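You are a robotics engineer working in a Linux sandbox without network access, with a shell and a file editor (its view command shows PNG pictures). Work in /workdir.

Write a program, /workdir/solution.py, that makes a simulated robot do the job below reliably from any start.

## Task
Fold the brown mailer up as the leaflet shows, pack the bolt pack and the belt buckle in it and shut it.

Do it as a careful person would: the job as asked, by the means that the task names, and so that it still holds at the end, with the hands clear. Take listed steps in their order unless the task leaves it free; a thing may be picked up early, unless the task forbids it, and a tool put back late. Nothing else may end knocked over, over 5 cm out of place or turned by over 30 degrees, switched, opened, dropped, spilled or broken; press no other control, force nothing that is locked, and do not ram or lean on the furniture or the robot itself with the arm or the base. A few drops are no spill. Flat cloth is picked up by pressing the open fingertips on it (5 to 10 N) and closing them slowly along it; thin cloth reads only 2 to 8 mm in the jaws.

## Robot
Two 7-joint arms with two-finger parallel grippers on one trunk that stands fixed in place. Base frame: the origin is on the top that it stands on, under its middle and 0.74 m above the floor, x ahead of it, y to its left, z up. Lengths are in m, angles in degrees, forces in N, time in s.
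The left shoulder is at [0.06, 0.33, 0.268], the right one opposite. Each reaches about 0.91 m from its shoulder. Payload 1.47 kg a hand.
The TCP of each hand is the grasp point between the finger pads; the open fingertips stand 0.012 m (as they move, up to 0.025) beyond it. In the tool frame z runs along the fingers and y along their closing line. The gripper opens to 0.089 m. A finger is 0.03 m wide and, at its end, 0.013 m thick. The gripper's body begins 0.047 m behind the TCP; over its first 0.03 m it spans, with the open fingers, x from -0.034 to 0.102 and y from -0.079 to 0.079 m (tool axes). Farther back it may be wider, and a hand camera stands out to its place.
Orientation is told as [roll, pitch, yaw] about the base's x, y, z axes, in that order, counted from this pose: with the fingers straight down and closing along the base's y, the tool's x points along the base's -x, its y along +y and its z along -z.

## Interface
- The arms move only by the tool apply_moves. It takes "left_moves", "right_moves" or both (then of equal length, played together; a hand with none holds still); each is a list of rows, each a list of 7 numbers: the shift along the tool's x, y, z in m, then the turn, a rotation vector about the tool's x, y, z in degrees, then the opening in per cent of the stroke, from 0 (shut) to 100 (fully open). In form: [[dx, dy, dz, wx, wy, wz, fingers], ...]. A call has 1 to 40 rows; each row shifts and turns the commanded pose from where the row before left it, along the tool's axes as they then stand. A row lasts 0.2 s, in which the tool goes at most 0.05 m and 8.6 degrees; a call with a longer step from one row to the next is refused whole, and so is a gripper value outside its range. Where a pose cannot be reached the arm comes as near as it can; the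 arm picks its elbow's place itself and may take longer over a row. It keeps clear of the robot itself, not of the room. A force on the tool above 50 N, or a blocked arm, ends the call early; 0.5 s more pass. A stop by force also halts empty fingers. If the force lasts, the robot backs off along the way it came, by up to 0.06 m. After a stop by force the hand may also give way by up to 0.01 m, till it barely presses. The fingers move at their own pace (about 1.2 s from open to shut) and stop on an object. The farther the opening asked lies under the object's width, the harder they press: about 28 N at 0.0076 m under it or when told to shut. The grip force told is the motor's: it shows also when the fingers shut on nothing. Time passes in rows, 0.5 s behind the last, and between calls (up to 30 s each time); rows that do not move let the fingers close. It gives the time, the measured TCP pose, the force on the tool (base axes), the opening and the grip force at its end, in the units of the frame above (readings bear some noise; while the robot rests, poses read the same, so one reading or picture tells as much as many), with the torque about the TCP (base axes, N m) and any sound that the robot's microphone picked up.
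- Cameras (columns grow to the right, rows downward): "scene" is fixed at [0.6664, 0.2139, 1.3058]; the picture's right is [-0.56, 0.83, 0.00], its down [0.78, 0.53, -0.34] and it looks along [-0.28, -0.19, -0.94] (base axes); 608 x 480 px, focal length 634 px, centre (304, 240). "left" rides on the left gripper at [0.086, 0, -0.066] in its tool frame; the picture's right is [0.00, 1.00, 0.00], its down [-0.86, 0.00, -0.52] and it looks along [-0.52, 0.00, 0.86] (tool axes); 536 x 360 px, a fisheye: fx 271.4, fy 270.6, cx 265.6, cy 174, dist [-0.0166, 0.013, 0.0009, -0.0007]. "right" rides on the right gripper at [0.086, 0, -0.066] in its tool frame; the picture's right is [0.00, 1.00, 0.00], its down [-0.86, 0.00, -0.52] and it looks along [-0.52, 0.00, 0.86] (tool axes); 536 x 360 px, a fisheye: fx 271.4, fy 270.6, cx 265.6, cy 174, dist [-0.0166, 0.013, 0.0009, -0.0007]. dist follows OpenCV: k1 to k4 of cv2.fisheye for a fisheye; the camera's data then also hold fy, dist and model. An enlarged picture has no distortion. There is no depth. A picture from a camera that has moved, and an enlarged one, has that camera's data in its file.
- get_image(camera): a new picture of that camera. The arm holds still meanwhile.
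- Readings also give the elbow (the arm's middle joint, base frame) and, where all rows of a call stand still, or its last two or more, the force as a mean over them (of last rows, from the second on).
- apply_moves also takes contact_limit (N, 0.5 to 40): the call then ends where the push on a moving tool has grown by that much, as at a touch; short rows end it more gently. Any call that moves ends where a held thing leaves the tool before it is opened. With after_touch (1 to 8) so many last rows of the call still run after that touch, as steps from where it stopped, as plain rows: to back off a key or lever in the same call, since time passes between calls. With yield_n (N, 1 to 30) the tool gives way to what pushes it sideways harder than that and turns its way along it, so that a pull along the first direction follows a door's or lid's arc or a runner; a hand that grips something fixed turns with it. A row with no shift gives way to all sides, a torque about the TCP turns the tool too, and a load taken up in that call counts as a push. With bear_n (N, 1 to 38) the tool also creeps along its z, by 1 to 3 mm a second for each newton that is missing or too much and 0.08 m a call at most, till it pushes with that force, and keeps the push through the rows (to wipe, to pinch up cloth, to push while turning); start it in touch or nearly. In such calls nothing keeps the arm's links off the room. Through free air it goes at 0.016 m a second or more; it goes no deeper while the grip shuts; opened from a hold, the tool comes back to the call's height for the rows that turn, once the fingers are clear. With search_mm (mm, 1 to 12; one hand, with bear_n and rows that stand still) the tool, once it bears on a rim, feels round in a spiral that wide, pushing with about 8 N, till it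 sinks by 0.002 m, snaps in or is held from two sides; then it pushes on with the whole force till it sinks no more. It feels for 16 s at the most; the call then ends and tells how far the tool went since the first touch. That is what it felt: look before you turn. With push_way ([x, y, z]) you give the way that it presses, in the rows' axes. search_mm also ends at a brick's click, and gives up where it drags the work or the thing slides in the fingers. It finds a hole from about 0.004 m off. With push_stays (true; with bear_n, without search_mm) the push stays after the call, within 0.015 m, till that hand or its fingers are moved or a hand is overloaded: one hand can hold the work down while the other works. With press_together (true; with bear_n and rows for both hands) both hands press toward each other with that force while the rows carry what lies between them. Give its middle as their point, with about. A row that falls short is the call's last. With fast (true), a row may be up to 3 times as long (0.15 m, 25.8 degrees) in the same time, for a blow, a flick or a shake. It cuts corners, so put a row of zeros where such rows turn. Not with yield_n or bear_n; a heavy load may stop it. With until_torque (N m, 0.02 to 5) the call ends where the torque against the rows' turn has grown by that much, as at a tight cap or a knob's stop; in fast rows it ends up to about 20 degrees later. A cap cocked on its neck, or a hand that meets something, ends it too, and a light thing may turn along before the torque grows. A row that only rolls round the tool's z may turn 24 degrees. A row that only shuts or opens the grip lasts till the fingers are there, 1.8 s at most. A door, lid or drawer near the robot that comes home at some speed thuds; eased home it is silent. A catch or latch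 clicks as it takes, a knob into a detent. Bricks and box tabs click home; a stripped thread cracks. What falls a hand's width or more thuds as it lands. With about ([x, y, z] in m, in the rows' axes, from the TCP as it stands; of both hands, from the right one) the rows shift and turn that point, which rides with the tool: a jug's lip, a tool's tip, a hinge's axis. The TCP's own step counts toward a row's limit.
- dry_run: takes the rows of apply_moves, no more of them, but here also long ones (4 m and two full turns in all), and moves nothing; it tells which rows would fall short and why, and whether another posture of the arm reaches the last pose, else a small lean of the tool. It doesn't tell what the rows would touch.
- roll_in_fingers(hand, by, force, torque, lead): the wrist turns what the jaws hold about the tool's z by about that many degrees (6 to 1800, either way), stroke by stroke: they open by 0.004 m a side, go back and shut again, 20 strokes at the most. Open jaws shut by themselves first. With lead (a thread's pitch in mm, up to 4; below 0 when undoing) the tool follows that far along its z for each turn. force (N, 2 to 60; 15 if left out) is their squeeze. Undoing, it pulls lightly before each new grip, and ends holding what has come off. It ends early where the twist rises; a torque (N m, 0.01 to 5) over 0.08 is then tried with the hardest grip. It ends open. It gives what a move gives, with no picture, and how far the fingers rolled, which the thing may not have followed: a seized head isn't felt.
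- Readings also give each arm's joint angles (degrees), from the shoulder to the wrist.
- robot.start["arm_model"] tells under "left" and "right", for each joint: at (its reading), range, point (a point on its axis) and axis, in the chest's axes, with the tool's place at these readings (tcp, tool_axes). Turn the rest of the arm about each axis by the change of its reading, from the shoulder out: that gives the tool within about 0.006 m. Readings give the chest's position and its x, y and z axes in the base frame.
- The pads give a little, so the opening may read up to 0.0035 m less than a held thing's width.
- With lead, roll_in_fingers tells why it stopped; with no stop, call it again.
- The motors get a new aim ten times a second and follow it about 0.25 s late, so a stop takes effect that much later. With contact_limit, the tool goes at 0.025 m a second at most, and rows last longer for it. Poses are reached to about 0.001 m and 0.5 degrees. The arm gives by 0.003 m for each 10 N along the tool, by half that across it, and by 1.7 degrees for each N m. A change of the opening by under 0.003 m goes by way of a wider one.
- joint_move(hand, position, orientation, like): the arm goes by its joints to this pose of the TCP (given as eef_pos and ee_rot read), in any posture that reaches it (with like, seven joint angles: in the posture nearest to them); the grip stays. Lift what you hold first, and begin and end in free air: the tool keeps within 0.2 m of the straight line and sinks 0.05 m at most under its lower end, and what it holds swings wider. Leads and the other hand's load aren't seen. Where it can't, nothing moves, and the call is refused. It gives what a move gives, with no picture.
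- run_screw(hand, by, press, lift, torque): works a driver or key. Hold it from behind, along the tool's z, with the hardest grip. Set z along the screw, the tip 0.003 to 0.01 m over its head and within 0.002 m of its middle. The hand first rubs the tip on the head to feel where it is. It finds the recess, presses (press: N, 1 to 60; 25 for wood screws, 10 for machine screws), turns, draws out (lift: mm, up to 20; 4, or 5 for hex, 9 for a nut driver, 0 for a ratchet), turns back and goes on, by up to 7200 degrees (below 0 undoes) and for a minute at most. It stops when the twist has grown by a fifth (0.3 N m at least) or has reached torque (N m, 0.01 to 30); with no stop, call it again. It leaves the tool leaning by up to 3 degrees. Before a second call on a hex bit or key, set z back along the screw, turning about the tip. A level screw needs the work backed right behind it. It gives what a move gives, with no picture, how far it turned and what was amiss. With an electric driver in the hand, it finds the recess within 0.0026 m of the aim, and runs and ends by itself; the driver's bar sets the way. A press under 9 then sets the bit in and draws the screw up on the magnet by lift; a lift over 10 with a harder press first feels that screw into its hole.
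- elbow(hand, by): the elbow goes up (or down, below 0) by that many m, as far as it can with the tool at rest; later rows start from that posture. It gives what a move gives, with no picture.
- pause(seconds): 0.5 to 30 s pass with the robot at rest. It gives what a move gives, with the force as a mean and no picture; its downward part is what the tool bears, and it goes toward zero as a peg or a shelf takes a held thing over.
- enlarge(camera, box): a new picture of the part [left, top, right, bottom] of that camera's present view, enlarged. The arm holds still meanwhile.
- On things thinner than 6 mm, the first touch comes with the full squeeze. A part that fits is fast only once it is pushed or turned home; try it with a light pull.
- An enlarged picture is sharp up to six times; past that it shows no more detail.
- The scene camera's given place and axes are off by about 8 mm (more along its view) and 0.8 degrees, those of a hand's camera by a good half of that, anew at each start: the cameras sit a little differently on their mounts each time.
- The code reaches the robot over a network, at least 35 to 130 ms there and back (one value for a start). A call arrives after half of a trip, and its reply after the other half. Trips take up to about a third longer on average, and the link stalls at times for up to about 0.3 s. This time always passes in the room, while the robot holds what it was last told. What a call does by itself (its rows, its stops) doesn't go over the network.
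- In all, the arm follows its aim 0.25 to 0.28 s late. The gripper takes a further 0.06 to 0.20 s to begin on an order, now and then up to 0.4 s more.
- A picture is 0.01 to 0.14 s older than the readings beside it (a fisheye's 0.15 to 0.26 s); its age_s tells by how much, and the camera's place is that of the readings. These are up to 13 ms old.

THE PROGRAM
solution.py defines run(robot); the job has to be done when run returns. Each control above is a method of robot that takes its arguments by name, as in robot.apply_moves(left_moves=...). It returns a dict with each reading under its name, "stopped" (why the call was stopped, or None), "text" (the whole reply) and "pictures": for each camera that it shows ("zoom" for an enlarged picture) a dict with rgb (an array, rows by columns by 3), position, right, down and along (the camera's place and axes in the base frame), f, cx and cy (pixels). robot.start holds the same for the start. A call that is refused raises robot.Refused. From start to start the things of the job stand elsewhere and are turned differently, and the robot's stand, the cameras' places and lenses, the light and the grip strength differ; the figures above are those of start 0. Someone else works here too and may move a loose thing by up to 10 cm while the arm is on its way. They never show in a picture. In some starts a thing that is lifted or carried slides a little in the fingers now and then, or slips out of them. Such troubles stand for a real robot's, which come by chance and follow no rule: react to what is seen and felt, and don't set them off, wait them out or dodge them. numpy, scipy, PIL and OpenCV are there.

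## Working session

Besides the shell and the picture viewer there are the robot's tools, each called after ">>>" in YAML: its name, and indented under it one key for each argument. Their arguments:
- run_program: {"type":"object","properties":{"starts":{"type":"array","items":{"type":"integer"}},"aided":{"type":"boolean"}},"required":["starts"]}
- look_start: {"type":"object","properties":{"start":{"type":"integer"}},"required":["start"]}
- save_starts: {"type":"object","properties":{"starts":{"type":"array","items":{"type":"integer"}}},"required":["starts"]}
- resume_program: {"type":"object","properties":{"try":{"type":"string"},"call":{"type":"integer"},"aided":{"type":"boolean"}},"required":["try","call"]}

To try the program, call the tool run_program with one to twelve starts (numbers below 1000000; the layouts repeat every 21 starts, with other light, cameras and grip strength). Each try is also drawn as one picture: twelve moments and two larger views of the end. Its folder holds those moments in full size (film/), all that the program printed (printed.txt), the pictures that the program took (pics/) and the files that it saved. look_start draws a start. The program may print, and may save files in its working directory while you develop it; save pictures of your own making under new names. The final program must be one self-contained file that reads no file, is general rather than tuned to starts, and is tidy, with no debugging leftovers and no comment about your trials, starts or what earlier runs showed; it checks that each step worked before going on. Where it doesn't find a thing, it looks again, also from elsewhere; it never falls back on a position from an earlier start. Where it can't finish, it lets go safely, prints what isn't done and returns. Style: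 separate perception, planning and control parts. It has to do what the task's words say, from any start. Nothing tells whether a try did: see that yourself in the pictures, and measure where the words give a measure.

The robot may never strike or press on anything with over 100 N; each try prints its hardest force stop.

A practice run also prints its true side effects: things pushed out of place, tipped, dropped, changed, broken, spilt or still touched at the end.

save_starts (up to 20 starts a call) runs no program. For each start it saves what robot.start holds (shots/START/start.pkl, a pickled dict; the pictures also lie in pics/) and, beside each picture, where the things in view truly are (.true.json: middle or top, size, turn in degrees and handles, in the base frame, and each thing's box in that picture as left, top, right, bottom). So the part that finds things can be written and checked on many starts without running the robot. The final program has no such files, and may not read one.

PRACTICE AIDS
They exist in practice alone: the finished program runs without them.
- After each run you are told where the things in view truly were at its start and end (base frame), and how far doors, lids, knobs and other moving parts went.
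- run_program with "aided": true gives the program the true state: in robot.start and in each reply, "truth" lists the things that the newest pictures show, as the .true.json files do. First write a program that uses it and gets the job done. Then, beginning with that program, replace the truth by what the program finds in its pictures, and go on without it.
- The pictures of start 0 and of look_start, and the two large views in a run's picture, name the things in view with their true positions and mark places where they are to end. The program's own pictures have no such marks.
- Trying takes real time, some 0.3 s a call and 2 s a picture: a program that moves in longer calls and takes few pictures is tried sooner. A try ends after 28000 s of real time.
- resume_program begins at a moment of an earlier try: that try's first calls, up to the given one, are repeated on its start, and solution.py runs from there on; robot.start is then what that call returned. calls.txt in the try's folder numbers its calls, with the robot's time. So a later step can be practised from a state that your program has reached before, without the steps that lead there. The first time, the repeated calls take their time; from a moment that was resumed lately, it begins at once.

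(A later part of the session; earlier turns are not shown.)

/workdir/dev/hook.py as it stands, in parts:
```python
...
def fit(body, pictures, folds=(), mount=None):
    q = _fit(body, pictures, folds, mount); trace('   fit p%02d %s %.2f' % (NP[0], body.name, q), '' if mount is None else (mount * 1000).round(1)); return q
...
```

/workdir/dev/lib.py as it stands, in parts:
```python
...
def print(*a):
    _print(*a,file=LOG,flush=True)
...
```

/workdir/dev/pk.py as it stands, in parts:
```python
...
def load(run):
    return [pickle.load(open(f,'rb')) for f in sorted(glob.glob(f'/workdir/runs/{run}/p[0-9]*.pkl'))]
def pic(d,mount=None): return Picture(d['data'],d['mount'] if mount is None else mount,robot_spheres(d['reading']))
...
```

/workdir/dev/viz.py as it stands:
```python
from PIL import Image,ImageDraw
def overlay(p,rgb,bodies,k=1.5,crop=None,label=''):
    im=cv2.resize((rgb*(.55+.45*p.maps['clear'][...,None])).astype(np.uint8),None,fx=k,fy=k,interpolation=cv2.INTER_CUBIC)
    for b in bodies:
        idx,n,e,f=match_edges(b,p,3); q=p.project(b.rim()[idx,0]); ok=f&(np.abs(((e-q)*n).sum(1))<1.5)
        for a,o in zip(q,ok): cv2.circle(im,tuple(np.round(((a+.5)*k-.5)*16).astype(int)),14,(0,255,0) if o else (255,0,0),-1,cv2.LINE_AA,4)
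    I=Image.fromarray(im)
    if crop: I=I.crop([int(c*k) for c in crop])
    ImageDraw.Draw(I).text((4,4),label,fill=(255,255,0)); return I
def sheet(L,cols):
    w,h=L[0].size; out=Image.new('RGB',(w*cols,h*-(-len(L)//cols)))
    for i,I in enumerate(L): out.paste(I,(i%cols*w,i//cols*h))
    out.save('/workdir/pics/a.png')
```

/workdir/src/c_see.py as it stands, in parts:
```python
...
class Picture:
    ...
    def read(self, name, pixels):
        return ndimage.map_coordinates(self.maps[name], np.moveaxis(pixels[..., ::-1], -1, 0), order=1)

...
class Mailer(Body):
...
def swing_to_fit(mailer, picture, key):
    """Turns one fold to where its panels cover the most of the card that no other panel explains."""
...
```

```bash
cd /workdir; cat src/c_see.py
```

```text
# ====================================================================== perception: pictures

class Picture:
    """A picture of a hand camera, read as maps of colours: 1 for yes, -1 for no, 0 where the robot hides the view.

    `mount` is the camera's own error (shift and turn in its axes), which all its pictures share."""

    def __init__(self, data, mount, robot_spheres):
        self.place, self.mount = np.array(data['position'], float), mount
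        self.axes = Rotation.from_matrix(np.array([data['right'], data['down'], data['along']]).T).as_matrix()
        self.focal, self.centre = np.array([data['f'], data['fy']]), np.array([data['cx'], data['cy']])
        self.lens = [*data['dist'][::-1], 1]
        smooth = cv2.GaussianBlur(data['rgb'].astype(np.float32), (0, 0), .8) + 8
        self.maps = {'clear': self.unhidden(smooth, *robot_spheres)}
        # Colours are told relative to the light blue table, which takes out the camera's cast and exposure.
        colour = np.log(np.dstack([smooth[..., [0, 2]] / smooth[..., 1:2], smooth.mean(2)]))
        table = np.stack(np.meshgrid(np.arange(.02, .31, .004), np.arange(-.5, .39, .004), [0.]), -1).reshape(-1, 3)
        pixels = self.project(table)
        column, row = pixels[self.read('clear', pixels) > .99].astype(int).T
        if len(row) < 500:
            raise NoWay('the table is not in view')
        coolness = colour[row, column] @ (-1, 1, 0)
        bluish = colour[row, column][coolness > np.percentile(coolness, 92) - .1]
        reddish, blue, light = (colour - np.median(bluish, 0)).transpose(2, 0, 1)
        warmth = (reddish - blue) / 2
        is_table = np.minimum((.08 - np.hypot(reddish, blue) / 1.41) / .04, (light + .85) / .2)
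        is_card = np.minimum((.1 - np.abs(warmth - .395)) / .03, (light + 1.9) / .2)
        maps = dict(table=is_table, card=is_card, ground=np.maximum(is_table, is_card), red=(reddish - .65) / .1,
                    blue=(blue - .02) / .03, dark=np.min([-is_table, -light / .2, (.28 - warmth) / .03], 0),
                    white=np.minimum((.08 - np.abs(warmth - .14)) / .03, (light + .7) / .2))
        self.maps.update({name: np.clip(value, -1, 1) * self.maps['clear'] for name, value in maps.items()})
        self.maps.update(warmth=np.clip(warmth, 0, .42) / .2, thing=-self.maps['ground'], other=-self.maps['card'])

    def unhidden(self, image, centres, radii):
        rows, columns = image.shape[:2]
        off = (np.dstack(np.meshgrid(np.arange(1.5, columns, 4), np.arange(1.5, rows, 4))) - self.centre) / self.focal
        angle = np.linalg.norm(off, axis=2, keepdims=True)
        rays = np.dstack([off * np.sinc(angle / np.pi), np.cos(angle)]) @ self.axes.T
        reach = np.linalg.norm(centres - self.place, axis=1)
        far = reach > radii + .025
        hidden = (rays @ (centres - self.place)[far].T > np.sqrt(reach[far] ** 2 - radii[far] ** 2)).any(2)
        clear = cv2.resize((~hidden).astype(np.uint8), (columns, rows), interpolation=cv2.INTER_NEAREST)
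        return cv2.erode(clear * (angle.repeat(4, 0).repeat(4, 1)[:rows, :columns, 0] < 1.08), np.ones((5, 5)),
                         borderValue=0).astype(np.float32)

    @property
    def eye(self):
        return self.place + self.axes @ self.mount[:3]

    def project(self, points):
        d = (points - self.eye) @ (self.axes @ Rotation.from_rotvec(self.mount[3:]).as_matrix())
        off = np.hypot(d[..., 0], d[..., 1]) + 1e-12
        angle = np.minimum(np.arctan2(off, d[..., 2]), 1.5)
        return d[..., :2] * (angle * np.polyval(self.lens, angle ** 2) / off)[..., None] * self.focal + self.centre

    def read(self, name, pixels):
        return ndimage.map_coordinates(self.maps[name], np.moveaxis(pixels[..., ::-1], -1, 0), order=1)

    def at(self, name, points):
        return self.read(name, self.project(points))


# ====================================================================== perception: shapes

class Slab:
    """A convex prism with sample points: `fill` on its middle plane and `rim` (point, tangent, outward) on its edges."""

    def __init__(self, outline, low, high, pitch):
        corners = np.array(outline, float)
        corners = corners[cv2.convexHull(corners.astype(np.float32), returnPoints=False)[:, 0]]
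        self.bounds = np.r_[corners.min(0), low], np.r_[corners.max(0), high]
        self.normals, self.offsets, rim = [UP, -UP], [high, -low], []
        for a, b in zip(corners, np.roll(corners, -1, 0)):
            along = unit(np.r_[b - a, 0])
            out, n = np.cross(along, UP), int(np.linalg.norm(b - a) / pitch + .7)
            self.normals.append(out)
            self.offsets.append(out[:2] @ a)
            rim += [(np.r_[a + (b - a) * (i + .5) / n, z], along, out + up * UP)
                    for i in range(n) for z, up in ((low, -1), (high, 1))]
            rim += [(np.r_[p, z], UP, out + way * along) for p, way in ((a, -1), (b, 1))
                    for z in np.arange(low + pitch, high - pitch / 2, 2 * pitch)]
        self.normals, self.offsets, self.rim = np.array(self.normals), np.array(self.offsets), np.array(rim)
        grid = np.stack(np.meshgrid(*(np.arange(a + pitch / 2, b, 1.6 * pitch) for a, b in zip(corners.min(0), corners.max(0))),
                                    [(low + high) / 2]), -1).reshape(-1, 3)
        self.fill = grid[(grid @ self.normals.T < self.offsets).all(1)]

    def crossed(self, eye, points):
        """Which lines of sight pass through the slab."""
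        with np.errstate(divide='ignore', invalid='ignore'):
            rate = (points - eye) @ self.normals.T
            depth = (self.offsets - self.normals @ eye) / rate
        return np.where(rate < 0, depth, 0).max(1) < np.where(rate >= 0, depth, np.inf).min(1)


class Body:
    """Slabs that are placed by `values`: x, y, yaw and whatever else moves."""

    @property
    def frame(self):
        return Frame(*self.values[:3])

    def put(self, frame):
        self.values[:3] = frame.x, frame.y, frame.yaw

    def rim(self):
        return np.concatenate([slab.rim @ R.T + np.outer((1, 0, 0), t) for slab, (R, t) in zip(self.slabs, self.placements())])

    def covers(self, eye, points, but=()):
        return np.any([slab.crossed((eye - t) @ R, (points - t) @ R)
                       for i, (slab, (R, t)) in enumerate(zip(self.slabs, self.placements())) if i not in but], 0)

    def surround(self, eye, gap):
        """Points just outside of the body's silhouette."""
        rim = self.rim()[::3]
        points = rim[:, 0] + gap * rim[:, 2]
        return points[~self.covers(eye, points) & ~self.covers(eye, rim[:, 0] + .0003 * rim[:, 2])]


class Mailer(Body):
    name, contrast, inside, outside = 'mailer', 'warmth', 'card', 'other'
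    slabs = [Slab(panel[3], -CARD / 2, CARD / 2, .006) for panel in PANELS.values()]
    keys = list(PANELS)

    def __init__(self):
        self.values, self.fixed = np.zeros(3 + len(PANELS)), set()

    def fix(self, angles):
        """Notes folds that are locked at these angles."""
        self.fixed |= set(angles)
        for key, angle in angles.items():
            self[key] = angle

    def slot(self, key):
        return 3 + self.keys.index(key)

    def __getitem__(self, key):
        return float(self.values[self.slot(key)])

    def __setitem__(self, key, angle):
        self.values[self.slot(key)] = angle

    def placements(self):
        placed = {None: (self.frame.axes, self.frame.origin + CARD / 2 * UP)}
        creases = np.array([(*panel[2], 0) for panel in PANELS.values()]) * np.radians(self.values[3:, None])
        for (key, (parent, point, _, _)), fold in zip(PANELS.items(), Rotation.from_rotvec(creases).as_matrix()):
            (R, t), point = placed[parent], np.array([*point, 0])
            placed[key] = R @ fold, t + R @ (point - fold @ point)
        return list(placed.values())[1:]

    def fill(self, indices):
        placed = self.placements()
        return [self.slabs[i].fill @ placed[i][0].T + placed[i][1] for i in indices]

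    def pattern(self, eye):
        return [('card', np.concatenate(self.fill(range(len(self.slabs))))[::7]), ('other', self.surround(eye, .012)[::2])]

    def branch(self, key):
        """The indices of a panel and of all that hang on it."""
        return [self.keys.index(key)] + [i for child, panel in PANELS.items() if panel[0] == key for i in self.branch(child)]


class Item(Body):
    """A thing to be packed. It is gripped across its width at `grip` along its length; its second mark is on its top alone."""
    contrast, inside, outside = 'thing', 'thing', 'ground'

    def __init__(self, name, size, grip, slabs, marks):
        self.name, self.size, self.grip, self.slabs, self.marks = name, size, grip, slabs, marks
        self.values, self.level, self.upturned = np.zeros(3), 0., False

    def placements(self):
        return [(self.frame.axes, self.frame.origin + self.level * UP)] * len(self.slabs)

    def pattern(self, eye):
        top = [self.level + self.size[2]]
        return [(colour, self.frame.to_base(np.stack(np.meshgrid(np.linspace(*u, 6), np.linspace(*v, 4), top), -1).reshape(-1, 3)))
                for colour, u, v in self.marks[:1 if self.upturned else 2]] + [('ground', self.surround(eye, .008)[::2])]


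def bolt_pack():
    return Item('bolt pack', (.07, .045, .017), 0, [Slab(both_halves([(.035, -.0225), (.035, .0225)], u=-1), 0, .017, .003)],
                [('white', (-.031, .031), (-.02, .005)), ('blue', (-.031, .031), (.012, .02))])


def belt_buckle():
    body = both_halves([(-.011, .014), (.011, .022), (.045, .0225), (.0505, .0175)], v=-1)
    tongue = both_halves([(-.0502, .004), (-.047, .0095), (-.04, .0125), (-.011, .0125)], v=-1)
    return Item('belt buckle', (.098, .046, .022), .025, [Slab(body, .001, .02, .003), Slab(tongue, .009, .012, .003)],
                [('dark', (-.004, .026), (-.013, .013)), ('red', (.035, .045), (-.014, .014))])


# ====================================================================== perception: finding and fitting

def search(body, pictures, xs, ys, yaws):
    """Puts the body where its pattern of colours suits the pictures best, and tells how well: 1 at the most."""
    body.values[:2] = np.mean(xs), np.mean(ys)
    places = np.stack(np.meshgrid(xs, ys, [0.]), -1).reshape(-1, 1, 3)
    best = (-np.inf,)
    for yaw in yaws:
        body.values[2] = yaw
        score = np.mean([picture.at(colour, points - body.frame.origin + places).mean(1)
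                         for picture in pictures for colour, points in body.pattern(picture.eye)], 0)
        best = max(best, (score.max(), *places[score.argmax(), 0, :2], yaw))
    body.values[:3] = best[1:]
    return best[0]


def swing_to_fit(mailer, picture, key):
    """Turns one fold to where its panels cover the most of the card that no other panel explains."""
    expected, branch, scores = mailer[key], mailer.branch(key), {}
    for angle in expected + np.arange(-120, 121, 6):
        if (-70 if key == 'lid' else -6) <= angle <= 135:
            mailer[key] = angle
            parts, placed = mailer.fill(branch), mailer.placements()
            points = np.concatenate(parts)
            facing = np.concatenate([np.abs((p - picture.eye) @ placed[i][0][:, 2]) / np.linalg.norm(p - picture.eye, axis=1)
                                     for i, p in zip(branch, parts)])
            alone = ~mailer.covers(picture.eye, points, branch)
            scores[angle] = (facing * alone) @ picture.at('card', points) - .03 * abs(angle - expected)
    mailer[key] = max(scores, key=scores.get)


def match_edges(body, picture, reach):
    """For the rim points on the silhouette: their indices, their normals, the nearest edges in the picture, and which have one."""
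    point, along, out = body.rim().transpose(1, 0, 2)
    index = np.flatnonzero(~body.covers(picture.eye, point + .0002 * out) & (picture.at('clear', point) > .99))
    aside = np.cross(along[index], point[index] - picture.eye)
    aside *= np.sign((aside * out[index]).sum(1, keepdims=True)) / np.linalg.norm(aside, axis=1, keepdims=True)
    wide = ~body.covers(picture.eye, point[index] + .006 * aside)
    index, aside = index[wide], aside[wide]
    here = picture.project(point[index])
    normal = (picture.project(point[index] + .001 * along[index]) - here) @ [[0, 1], [-1, 0]]
    normal *= np.sign(((picture.project(point[index] + .001 * aside) - here) * normal).sum(1, keepdims=True))
    normal /= np.linalg.norm(normal, axis=1, keepdims=True) + 1e-12
    steps = np.arange(-reach, reach + .1, .5)

    def profile(name, shift):
        return picture.read(name, here[:, None] + (steps + shift)[:, None] * normal[:, None])
    drop = profile(body.contrast, -1.5) - profile(body.contrast, 1.5)
    drop *= (profile(body.inside, -3) > 0) & (profile(body.outside, 3) > 0)
    peak = (drop / (1 + (steps / reach) ** 2)).argmax(1)
    weight = np.clip(drop - .6 * drop[np.arange(len(peak)), peak, None], 0, None) * (np.abs(steps - steps[peak, None]) < 2.6)
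    offset = weight @ steps / (weight.sum(1) + 1e-9)
    return index, normal, here + offset[:, None] * normal, drop.max(1) > .2


def fit(body, pictures, folds=(), mount=None):
    """Fits the body's place, the named folds and, if given, the camera's mount to the edges in the pictures.

    Tells which share of the silhouette is borne out in the worst picture; 0 if the place stays uncertain."""
    unknowns = [(body.values, i, spread) for i, spread in enumerate((.02, .02, 10))]
    unknowns += [(body.values, body.slot(key), 4) for key in folds]
    unknowns += [(mount, i, .003 if i < 3 else .005) for i in range(6) if mount is not None]
    moved = np.zeros(len(unknowns))

    def misses():
        points = body.rim()[:, 0]
        return [((edge - picture.project(points[index])) * normal).sum(1) + 99 * ~found
                for picture, (index, normal, edge, found) in zip(pictures, matches)]
    for reach in (16, 12, 8, 5, 4, 3, 3):
        matches = [match_edges(body, picture, reach) for picture in pictures]
        miss, slopes = np.concatenate(misses()), []
        for values, i, spread in unknowns:
            values[i] += spread / 100
            slopes.append(100 * (miss - np.concatenate(misses())))
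            values[i] -= spread / 100
        J, step = np.array(slopes).T, np.zeros(len(unknowns))
        for _ in range(6):
            weight = (miss < 50) / (1 + ((miss - J @ step) / (reach / 4)) ** 2) ** 2
            firmness = J.T * weight @ J + np.eye(len(unknowns))
            step = np.linalg.solve(firmness, J.T * weight @ miss - moved)
        moved += step
        for (values, i, spread), change in zip(unknowns, step):
            values[i] += spread * change
    if (np.sqrt(np.diag(np.linalg.inv(firmness))[:3]) > (.05, .05, .12)).any():
        return 0.
    return min((np.abs(miss) < 1.5).sum() / max(len(miss), 50) for miss in misses())


def around(middle, span, step):
    return middle + np.linspace(-span, span, 2 * round(span / step) + 1)


def locate_mailer(mailer, picture, folds):
    """Finds the mailer near where it is expected, with the named folds at any angle. Tells whether it has."""
    expected = mailer.values.copy()
    loose = [key for key in PANELS if key in folds or mailer[key] and key not in mailer.fixed]
    for span in (0, .13):
        if span:
            search(mailer, [picture], around(expected[0], span, .013), around(expected[1], span, .013), around(expected[2], 48, 6))
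        fit(mailer, [picture], loose)
        for key in folds:
            swing_to_fit(mailer, picture, key)
        if fit(mailer, [picture], loose) > .6:
            return True
        mailer.values[:] = expected
    return False


def locate_item(item, picture, middle, span, box):
    """Finds the item within `span` of `middle`, on the table or in the box. Tells whether it has."""
    expected = item.values.copy()
    for item.upturned in (False, True):
        score = search(item, [picture], around(middle[0], span, .007), around(middle[1], span, .007), range(0, 360, 12))
        item.level = CARD * bool((np.abs(box.from_base(item.frame.origin)[:2]) < (.09, HALF_DEPTH)).all())
        if score > (.75 if item.upturned else .45) and fit(item, [picture]) > (.65 if item.upturned else .45):
            return True
    item.values[:] = expected
    return False


def table_edge(pictures, axis, others):
    """Where the table ends along the base's x or y, from lines of samples at `others` on the other axis."""
    steps = np.arange(.2, .7, .001)
    points = np.zeros((len(steps), len(others), 3))
    points[..., axis], points[..., 1 - axis] = steps[:, None], others
    drops = np.zeros(len(steps))
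    for picture in pictures:
        if picture.eye[axis] < .3:
            table, clear = picture.at('table', points), picture.at('clear', points) > .99
            drops[6:-6] += ((table[:-12] - table[12:]) * (clear[:-12] & clear[12:])).sum(1)
    if drops.max() < .2 * len(others):
        raise Trouble("the table's edge is not found")
    near = np.abs(steps - steps[drops.argmax()]) < .012
    return float(np.average(steps[near], weights=np.clip(drops[near] - drops.max() / 2, 0, None)))
```

```bash
cd /workdir; sed -n '/STEP 3/,$p' runs/054_start27/log.txt | cut -c1-220 | head -80
```

```text
STEP 3 folding the back wall t175 
  t178 r prepare park<take_hold [  6 -17  -9 126  -3  70  -2]
  t185 l prepare<take_hold  F[0 0 0] w0.0501 M0.235,-0.104,60  
  t185 l prepare take_hold<raise_back_wall [ 68  28  -1  96   0  62 -53]
  t188 l reach<take_hold  F[-1  0 -1] w0.0501 M0.235,-0.104,60  
  t190 l take_hold<raise_back_wall  F[-1  0  3] w0.0029 M0.247,-0.112,60 fw=86 
  t198 l take_hold<raise_back_wall  F[-1  0  1] w0.0029 M0.260,-0.071,-60 fw=90 
  t200 r prepare pictures<find_mailer [  1 -42  24 140  27  78  94]
   fit p17 mailer 0.91 
   fit p17 mailer 0.91 
 SEEN p17 [  0.2605  -0.072  -59.4007] err [ 0.5 -1.   0.6] fw=89/90 
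  t207 r prepare<raise_back_wall  F[0 0 0] w0.0400 M0.260,-0.071,-60  
  t207 r prepare raise_back_wall<f [-31  68  39  86  35  91 -44]
  t210 r pinch<raise_back_wall approach F[0 1 1] w0.0400 M0.260,-0.071,-60  
  t212 r pinch<raise_back_wall  F[0 0 1] w0.0030 M0.260,-0.071,-60  
  t215 r raise_back_wall<f lift F[5 0 1] w0.0034 M0.256,-0.072,-61 tilt1 bw=63 l=7 
  t216 l raise_back_wall<f  F[-4  1  1] w0.0033 M0.258,-0.072,-61 fw=81 
  t219 r raise_back_wall<f fold F[ 7 -1 26] w0.0034 M0.259,-0.072,-61 bw=141 lbe=-6 l=-66 rbe=-6 rlw=-2 
  t232 r raise_back_wall<f ease F[-1  1  0] w0.0027 M0.260,-0.072,-60 bw=87 lbe=-13 l=-32 rbe=-13 
  t234 r raise_back_wall<f leave F[0 0 1] w0.0402 M0.260,-0.071,-60 bw=81 
  t235 l raise_back_wall<f  F[-1  0  1] w0.0029 M0.259,-0.070,-60 bw=78 fw=90 
  t238 r prepare pictures<find_mailer [ -78   62  112  126  -23   84 -143]
   fit p18 mailer 0.81 
   fit p18 mailer 0.60 
 SEEN p18 [  0.2586  -0.0701 -59.5734] err [-0.4 -0.1  0.4] fw=90/90 bw=34/78 l=27/-36 lbe=0/-13 
TROUBLE Trouble('the back panel stands at 34 degrees')
  t241 r prepare pictures<find_mailer [ -77   64  112  127  -24   84 -142]
   fit p19 mailer 0.66 
   fit p19 mailer 0.55 
   fit p19 mailer 0.66 
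   fit p19 mailer 0.55 
  t244 r prepare pictures<find_mailer [-82  49 102 124  -8  79 -98]
   fit p20 mailer 0.00 
   fit p20 mailer 0.00 
   fit p20 mailer 0.00 
   fit p20 mailer 0.00 
  t248 r prepare pictures<find_mailer [-103   68  130  148  -21   73 -114]
   fit p21 mailer 0.58 
   fit p21 mailer 0.58 
   fit p21 mailer 0.58 
   fit p21 mailer 0.58 
  t251 r prepare pictures<find_mailer [-126   52  101  151    5   67 -110]
   fit p22 mailer 0.00 
   fit p22 mailer 0.59 
   fit p22 mailer 0.00 
   fit p22 mailer 0.00 
  t255 r prepare pictures<find_mailer [-100   30  127  129    2   74  -45]
   fit p23 mailer 0.00 
   fit p23 mailer 0.42 
   fit p23 mailer 0.00 
   fit p23 mailer 0.42 
  t259 r prepare pictures<find_mailer [-108   81  153  163  -24   70  -60]
   fit p24 mailer 0.00 
   fit p24 mailer 0.00 
   fit p24 mailer 0.00 
   fit p24 mailer 0.00 
 SEEN p24 [  0.2586  -0.0701 -59.5734] err [-0.4 -0.1  0.4] fw=90/89 bw=34/78 l=27/-36 rbe=0/-13 lbe=0/-13 the mailer is not found
  t262 r prepare pictures<find_mailer [-112   88  113  153  -30   74  -60]
   fit p25 mailer 0.00 
   fit p25 mailer 0.00 
   fit p25 mailer 0.00 
   fit p25 mailer 0.12 
  t266 r prepare pictures<find_mailer [-73  78 108 122 -30  88 -76]
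   fit p26 mailer 0.00 
   fit p26 mailer 0.00 
   fit p26 mailer 0.13 
   fit p26 mailer 0.14 
  t269 r prepare pictures<find_mailer [-84  90 127 145 -40  87 -95]
   fit p27 mailer 0.59 
   fit p27 mailer 0.00 
   fit p27 mailer 0.00 
   fit p27 mailer 0.55 
  t273 r prepare pictures<find_mailer [ -81   91  108  128  -36   92 -143]
   fit p28 mailer 0.65 
   fit p28 mailer 0.64 
 SEEN p28 [  0.2584  -0.0701 -59.6309] err [-0.6 -0.1  0.4] fw=90/89 bw=39/78 l=25/-36 lbe=0/-12 
STEP 3 folding the back wall t274 
  t277 r prepare raise_back_wall<f [-64  82  76 108   7  79 -80]
  t280 r pinch<raise_back_wall approach F[ 2 -3  1] w0.0416 M0.258,-0.062,-55 bw=82 l=-43 rlw=-7 
   STOP stopped in row 1 (right hand): the held thing left the tool; the commanded pose is now the measured one
```

```bash
cd /workdir; cat > dev/t60.py <<'E'
exec(open('/workdir/dev/pk.py').read())
D=load('054_start27'); d=D[17]; p=pic(d)
M=Mailer(); M.values[:]=d['mailer']; print(d['mailer'].round(2))
L=[]
q=fit(M,[p],['front','back','lid']); L.append(overlay(p,d['data']['rgb'],[M],1.3,label='first fit %.2f'%q)); print(M['back'],M['lid'])
for k in ('back','lid'):
    swing_to_fit(M,p,k); print(k,M[k])
q=fit(M,[p],['front','back','lid']); L.append(overlay(p,d['data']['rgb'],[M],1.3,label='second %.2f'%q))
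m=((p.maps['card']+1)*127).astype(np.uint8); L.append(Image.fromarray(cv2.resize(m,None,fx=1.3,fy=1.3)).convert('RGB'))
sheet(L,2)
E
export OMP_NUM_THREADS=1 OPENBLAS_NUM_THREADS=1; cat dev/off.py | head -30; python dev/t60.py
```

```text
# offline helpers
import sys,pickle,json,glob,os
os.chdir('/tmp')
for f in sorted(glob.glob('/workdir/src/[a-f]_*.py'))+['/workdir/dev/dbg.py']: exec(compile(open(f).read(),f,'exec'))
trace=print
CORNER={0:(.37,.49),1:(.32,.39),3:(.32,.39),6:(.32,.39),5:(.37,.39),10:(.37,.39),**{k:(.37,.44) for k in(2,4,7,8,18)},**{k:(.37,.49) for k in(13,15,16)},**{k:(.37,.54) for k in(9,11,12,14,17,19,20)}}
def start(s):
    r=pickle.load(open(f'/workdir/shots/{s}/start.pkl','rb')); T={}
    for f in glob.glob(f'/workdir/shots/{s}/pics/*.true.json')+glob.glob(f'/workdir/shots/{(s+21)%42}/pics/*.true.json'):
        for t in json.load(open(f))['things']: T.setdefault(t['name'],t)
    r['truth']=list(T.values()); return r
def why(room,arm,path,now,other):
    b=best_postures(room,arm,[path],now,other,AT_WORK)
    if not b:
        seeds=np.random.default_rng(0).uniform(JOINT_LOW,JOINT_HIGH,(100,7))
        print('unreachable at',[i for i,h in enumerate(path) if not solve(arm,h,seeds,40)[1].any()],'of',len(path)); return
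    for c,p,q in b[:1]:
        T=follow(arm,q,path)[0][:,0]; C=spheres(arm,T); out={}
        for i,box in enumerate(room.fixed): out['fix%d'%i]=np.where(LINK>=2,box_gap(C,*box)-RADIUS,1)
        near=(LINK>=3)&(LINK<7); out['table']=np.where(near,box_gap(C,*room.table)-RADIUS,1)
        out['handtable']=np.where((LINK==7)&~FINGER,box_gap(C,(-1,-2,-.04),(room.front,room.end,-.008))-RADIUS,1)
        for i,(n,ax,o,box) in enumerate(room.work): out['work%d'%i]=np.where(near,box_gap((C-o)@ax,*box)-RADIUS,1)
        d=lambda a,ra,b,rb:(np.linalg.norm(a[:,:,None]-b[:,None],axis=-1)-ra[:,None]-rb).min(2)
        out['self']=np.where(LINK>=5,d(C,RADIUS,C[:,LINK<=2],RADIUS[LINK<=2]),1); m=(LINK==3)|(LINK==4); out['self2']=np.where(LINK==7,d(C,RADIUS,C[:,m],RADIUS[m]),1)
        if other is not None: out['other']=np.where(LINK>=2,d(C,RADIUS,spheres(OTHER[arm],other),RADIUS),1)
        print('  why %.3f'%c,np.round(T[0]),np.round(T[-1]),'J6min %.0f J4 %.0f-%.0f lim %.0f'%(np.abs(T[:,5]).min(),T[:,3].min(),T[:,3].max(),np.minimum(T-JOINT_LOW,JOINT_HIGH-T).min()),' '.join('%s=%.3f@%d/%d:s%d'%(k,v.min(),v.min(1).argmin(),len(T),v.min(0).argmin()-len(LINK_SPHERES)) for k,v in out.items() if v.min()<.025))
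WHY=False
_prep=Arms.prepare
def prep(s,arm,path,*a,**k):
    try: return _prep(s,arm,path,*a,**k)
[  0.26  -0.07 -59.4    0.    89.11  84.   -38.     0.     0.     0.     0.     0.     0.     0.     0.     0.     0.     0.     0.     0.  ]
79.157216217398 -36.125448629975864
back 19.157216217398002
lid 23.874551370024136
```

View /workdir/pics/a.png

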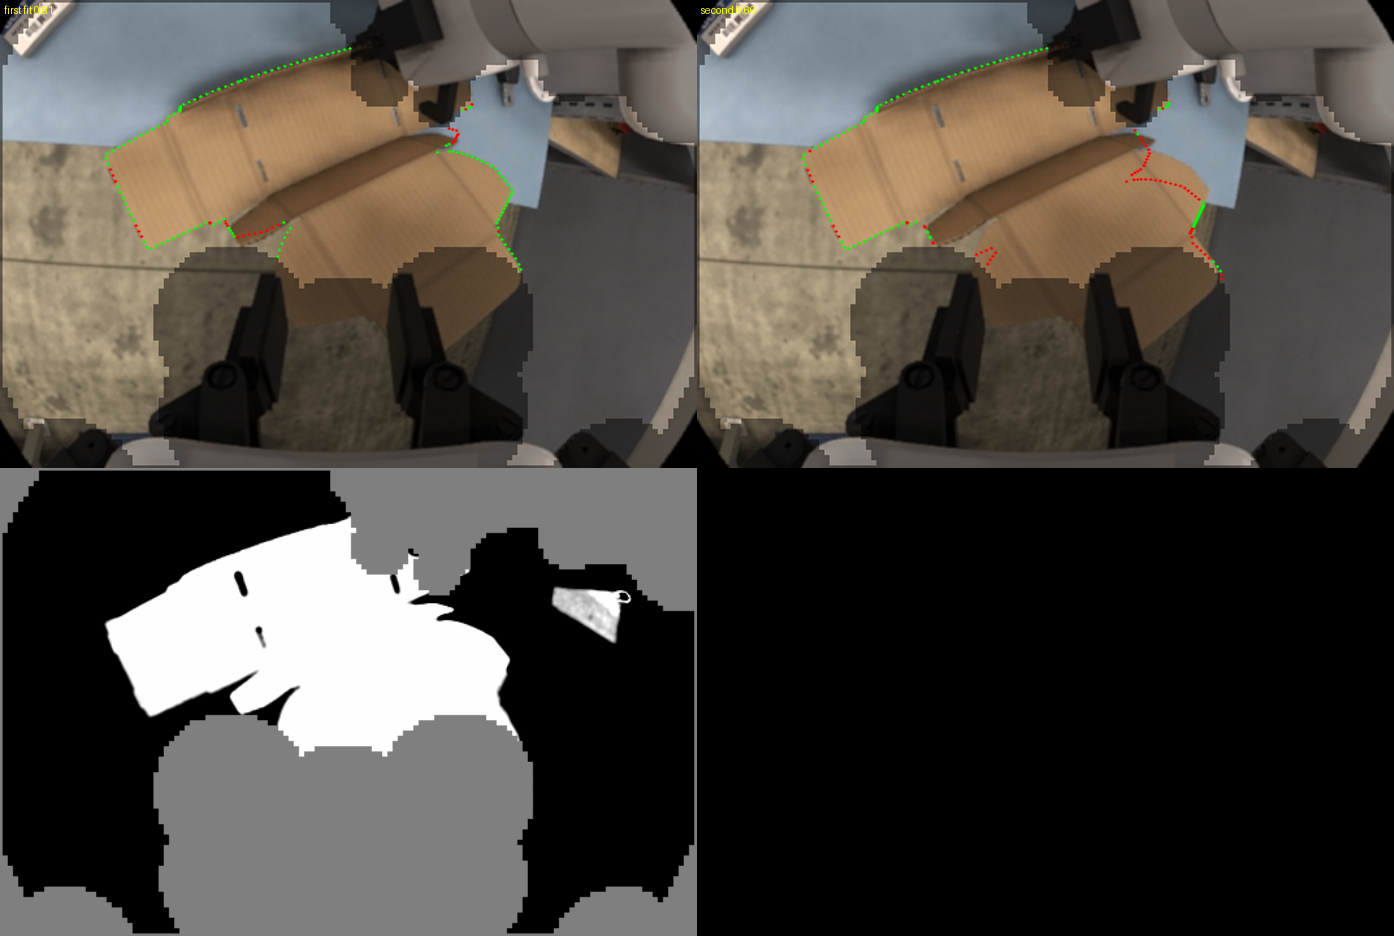

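```bash
cd /workdir; echo == 28; sed -n '/STEP 2/,$p' runs/054_start28/log.txt | cut -c1-250 | head -42; echo == 37; grep -n -B8 -A3 'STOP' runs/054_start37/log.txt | cut -c1-250 | head -60
```

```text
== 28
STEP 2 folding the front wall t58 
  t60 r prepare pictures<find_mailer [  72  -33  -59  140   13   78 -117]
   fit p11 mailer 0.86 
   fit p11 mailer 0.86 
 SEEN p11 [ 0.2005 -0.0528 62.8227] err [-0.5  0.2 -0.2] fw=-1/0 
  t64 r prepare drag<reach_front_wall [ 113  -85  -50  172  -49   90 -136]
   SHORT right hand out of reach, approached as far as the arm can: row 7 (row 7: the arm would meet the robot's body; short by 0.014 m and 0.0 degrees)
  t66 r drag<reach_front_wall approach F[ 0  0 -1] w0.0887  
   SHORT right hand out of reach, approached as far as the arm can: row 2 (row 2: the arm would meet the robot's body; short by 0.003 m and 0.0 degrees)
  t67 r drag<reach_front_wall  F[1 0 0] w0.0887  the right arm did not get through: it fell short
TROUBLE Trouble('the right arm did not get through: it fell short')
  t70 r withdraw<recover  F[0 0 0] w0.0887  
STEP 2 folding the front wall t70 
  t72 r prepare pictures<find_mailer [ 138  -83  -65  116  -38  105 -140]
   fit p12 mailer 0.81 
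   fit p12 mailer 0.81 
 SEEN p12 [ 0.2003 -0.0528 62.7816] err [-0.7  0.2 -0.2] fw=-1/0 
  t75 r prepare drag<reach_front_wall [ 116  -88  -51  172  -51   93 -133]
   SHORT right hand out of reach, approached as far as the arm can: row 7 (row 7: the arm would meet the robot's body; short by 0.017 m and 0.0 degrees)
  t77 r drag<reach_front_wall approach F[0 0 0] w0.0887  
  t79 r drag<reach_front_wall  F[-1 -1  0] w0.0887  the right arm did not get through: it fell short
TROUBLE Trouble('the right arm did not get through: it fell short')
  t81 r withdraw<recover  F[-1  0  0] w0.0887  
STEP 2 folding the front wall t81 
  t83 r prepare pictures<find_mailer [ 140  -85  -64  116  -39  107 -138]
   fit p13 mailer 0.81 
   fit p13 mailer 0.81 
 SEEN p13 [ 0.2    -0.0529 62.7673] err [-1.   0.1 -0.2] fw=-2/0 
  t87 r prepare drag<reach_front_wall [ 118  -91  -52  172  -53   96 -132]
   SHORT right hand out of reach, approached as far as the arm can: row 7 (row 7: the arm would meet the robot's body; short by 0.015 m and 0.0 degrees)
  t89 r drag<reach_front_wall approach F[0 0 1] w0.0887  
   SHORT right hand out of reach, approached as far as the arm can: row 3 (row 3: the arm would meet the robot's body; short by 0.003 m and 0.0 degrees)
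  t90 r drag<reach_front_wall  F[0 0 0] w0.0887  the right arm did not get through: it fell short
TROUBLE Trouble('the right arm did not get through: it fell short')
  t93 r withdraw<recover  F[ 0  1 -1] w0.0887  
STEP 2 folding the front wall t93 
  t95 r prepare pictures<find_mailer [ 138  -82  -65  117  -37  104 -140]
   fit p14 mailer 0.80 
   fit p14 mailer 0.80 
 SEEN p14 [ 0.2001 -0.0529 62.7622] err [-0.9  0.1 -0.2] fw=-2/0 
  t98 r prepare drag<reach_front_wall [ 115  -88  -51  172  -51   93 -134]
   SHORT right hand out of reach, approached as far as the arm can: row 6 (row 6: the arm would meet the robot's body; short by 0.008 m and 0.0 degrees)
== 37
25-  t64 l prepare park<survey [  2 -16   4 128   2  68   6]
26-STEP 2 folding the front wall t64 
27-  t66 r prepare pictures<find_mailer [  82  -17  -56  134   30   72 -119]
28-   fit p12 mailer 0.89 
29-   fit p12 mailer 0.89 
30- SEEN p12 [  0.2106   0.0738 105.9821] err [-1.4 -0.2 -0. ] fw=-0/0 
31-  t75 r prepare drag<reach_front_wall [-48  53 110 147 -54  68  -8]
32-  t77 r drag<reach_front_wall approach F[0 0 1] w0.0889  
33:   STOP stopped in row 4 (right hand): the force on the tool changed by as much as was asked; the commanded pose now lies on the row's line, as far along as the tool go
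34-  t78 r drag<reach_front_wall  F[0 0 0] w0.0889  True
35-  t82 r drag<reach_front_wall  F[-1 -1  4] w0.0890  
36-  t83 r drag<reach_front_wall  F[-1  0  0] w0.0890  
37-  t85 r prepare pictures<find_mailer [-72  73 119 144 -42  63  33]
38-   fit p13 mailer 0.00 
39-   fit p13 mailer 0.00 
40-   fit p13 mailer 0.97 
41-   fit p13 mailer 0.97 
42- SEEN p13 [ 0.2396  0.0724 86.6603] err [-0.4  0.4 -0.3] fw=-1/0 
43-  t88 r prepare drag<reach_front_wall [-49  56 111 149 -54  70  14]
44-  t90 r drag<reach_front_wall approach F[0 1 0] w0.0890  
45:   STOP stopped in row 4 (right hand): the force on the tool changed by as much as was asked; the commanded pose now lies on the row's line, as far along as the tool go
46-  t92 r drag<reach_front_wall  F[-1 -1  1] w0.0890  True
47-  t95 r drag<reach_front_wall  F[ 1 -1  8] w0.0890  
48-  t97 r drag<reach_front_wall  F[0 0 0] w0.0889  
49-  t98 r prepare pictures<find_mailer [-70  76 119 143 -45  65  35]
50-   fit p14 mailer 0.00 
51-   fit p14 mailer 0.00 
52-   fit p14 mailer 0.96 
53-   fit p14 mailer 0.95 
54- SEEN p14 [ 0.2724  0.0647 66.0851] err [-0.6 -0.3  0.1] fw=-5/0 
55-  t102 r prepare drag<reach_front_wall [-49  53 112 150 -53  68  35]
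56-  t104 r drag<reach_front_wall approach F[0 0 0] w0.0889  
57:   STOP stopped in row 4 (right hand): the force on the tool changed by as much as was asked; the commanded pose now lies on the row's line, as far along as the tool go
58-  t105 r drag<reach_front_wall  F[ 0 -2  1] w0.0889  True
59-  t109 r drag<reach_front_wall  F[-1 -1  6] w0.0890  
60-  t110 r drag<reach_front_wall  F[-1  0  0] w0.0889  
--
298-  t651 r prepare park<prepare_past [-109   40  121  124  -34   81   26]
299-  t658 l prepare<prepare_past  F[ 0 -1  0] w0.0734 M0.290,-0.070,-60  
300-  t658 l prepare prepare_past<hover [  59   63   32   42  -29   81 -152]
301-   fit p37 bolt pack 0.84 
302-  t660 l carry<pack  F[ 0 -1  0] w0.0734 M0.290,-0.070,-60  
303-  t662 l reach<carry  F[0 0 0] w0.0734 M0.290,-0.070,-60  
304-  t665 l carry<pack  F[ 0 -1  1] w0.0448 pack[0.292, -0.336, 0.009]y128t0 M0.290,-0.070,-60  
305-  t671 l carry<pack  F[ 0  1 -1] w0.0448 pack[0.305, -0.095, 0.089]y-151t1 M0.290,-0.070,-60  
306:   STOP stopped in row 20 (left hand): the force on the tool changed by as much as was asked; the commanded pose now lies on the row's line, as far along as the tool go
307-  t675 l carry<pack  F[0 0 0] w0.0448 pack[0.305, -0.096, 0.017]y-151t1 M0.290,-0.070,-60  True
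308-  t677 l carry<pack  F[0 0 0] w0.0448 pack[0.311, -0.09, 0.017]y-151t1 M0.291,-0.071,-60  
309-  t678 l carry<pack  F[ 1  0 -1] w0.0524 pack[0.311, -0.09, 0.012]y-151t0 M0.291,-0.071,-59  
--
321-  t698 l prepare pictures<find_item [-24 -19  20 135  -5  84 106]
322-   fit p40 belt buckle 0.97 
323- SEEN p40 belt buckle [  0.2518   0.4115 283.3683] 0.0 err [ 0.8 -0.5 -0.6] 
324-  t704 r prepare park<prepare_past [-91  47 119 123 -40  86  42]
325-  t711 l prepare<prepare_past  F[-1  0 -1] w0.0743 M0.291,-0.071,-59  
326-  t711 l prepare prepare_past<hover [  6 -58 -26 173 -24  64 -74]
327-   fit p41 belt buckle 0.95 
328-  t714 l carry<pack  F[0 0 0] w0.0743 M0.291,-0.071,-59  
329:   STOP stopped in row 1 (left hand): the arm was blocked; the commanded pose is now the measured one
330-  t715 l reach<carry  F[-1  1 -1] w0.0743 M0.291,-0.071,-59  the left arm did not get through: stopped in row 1 (left hand): the arm was blocked; the commanded pose is now the measured one
```

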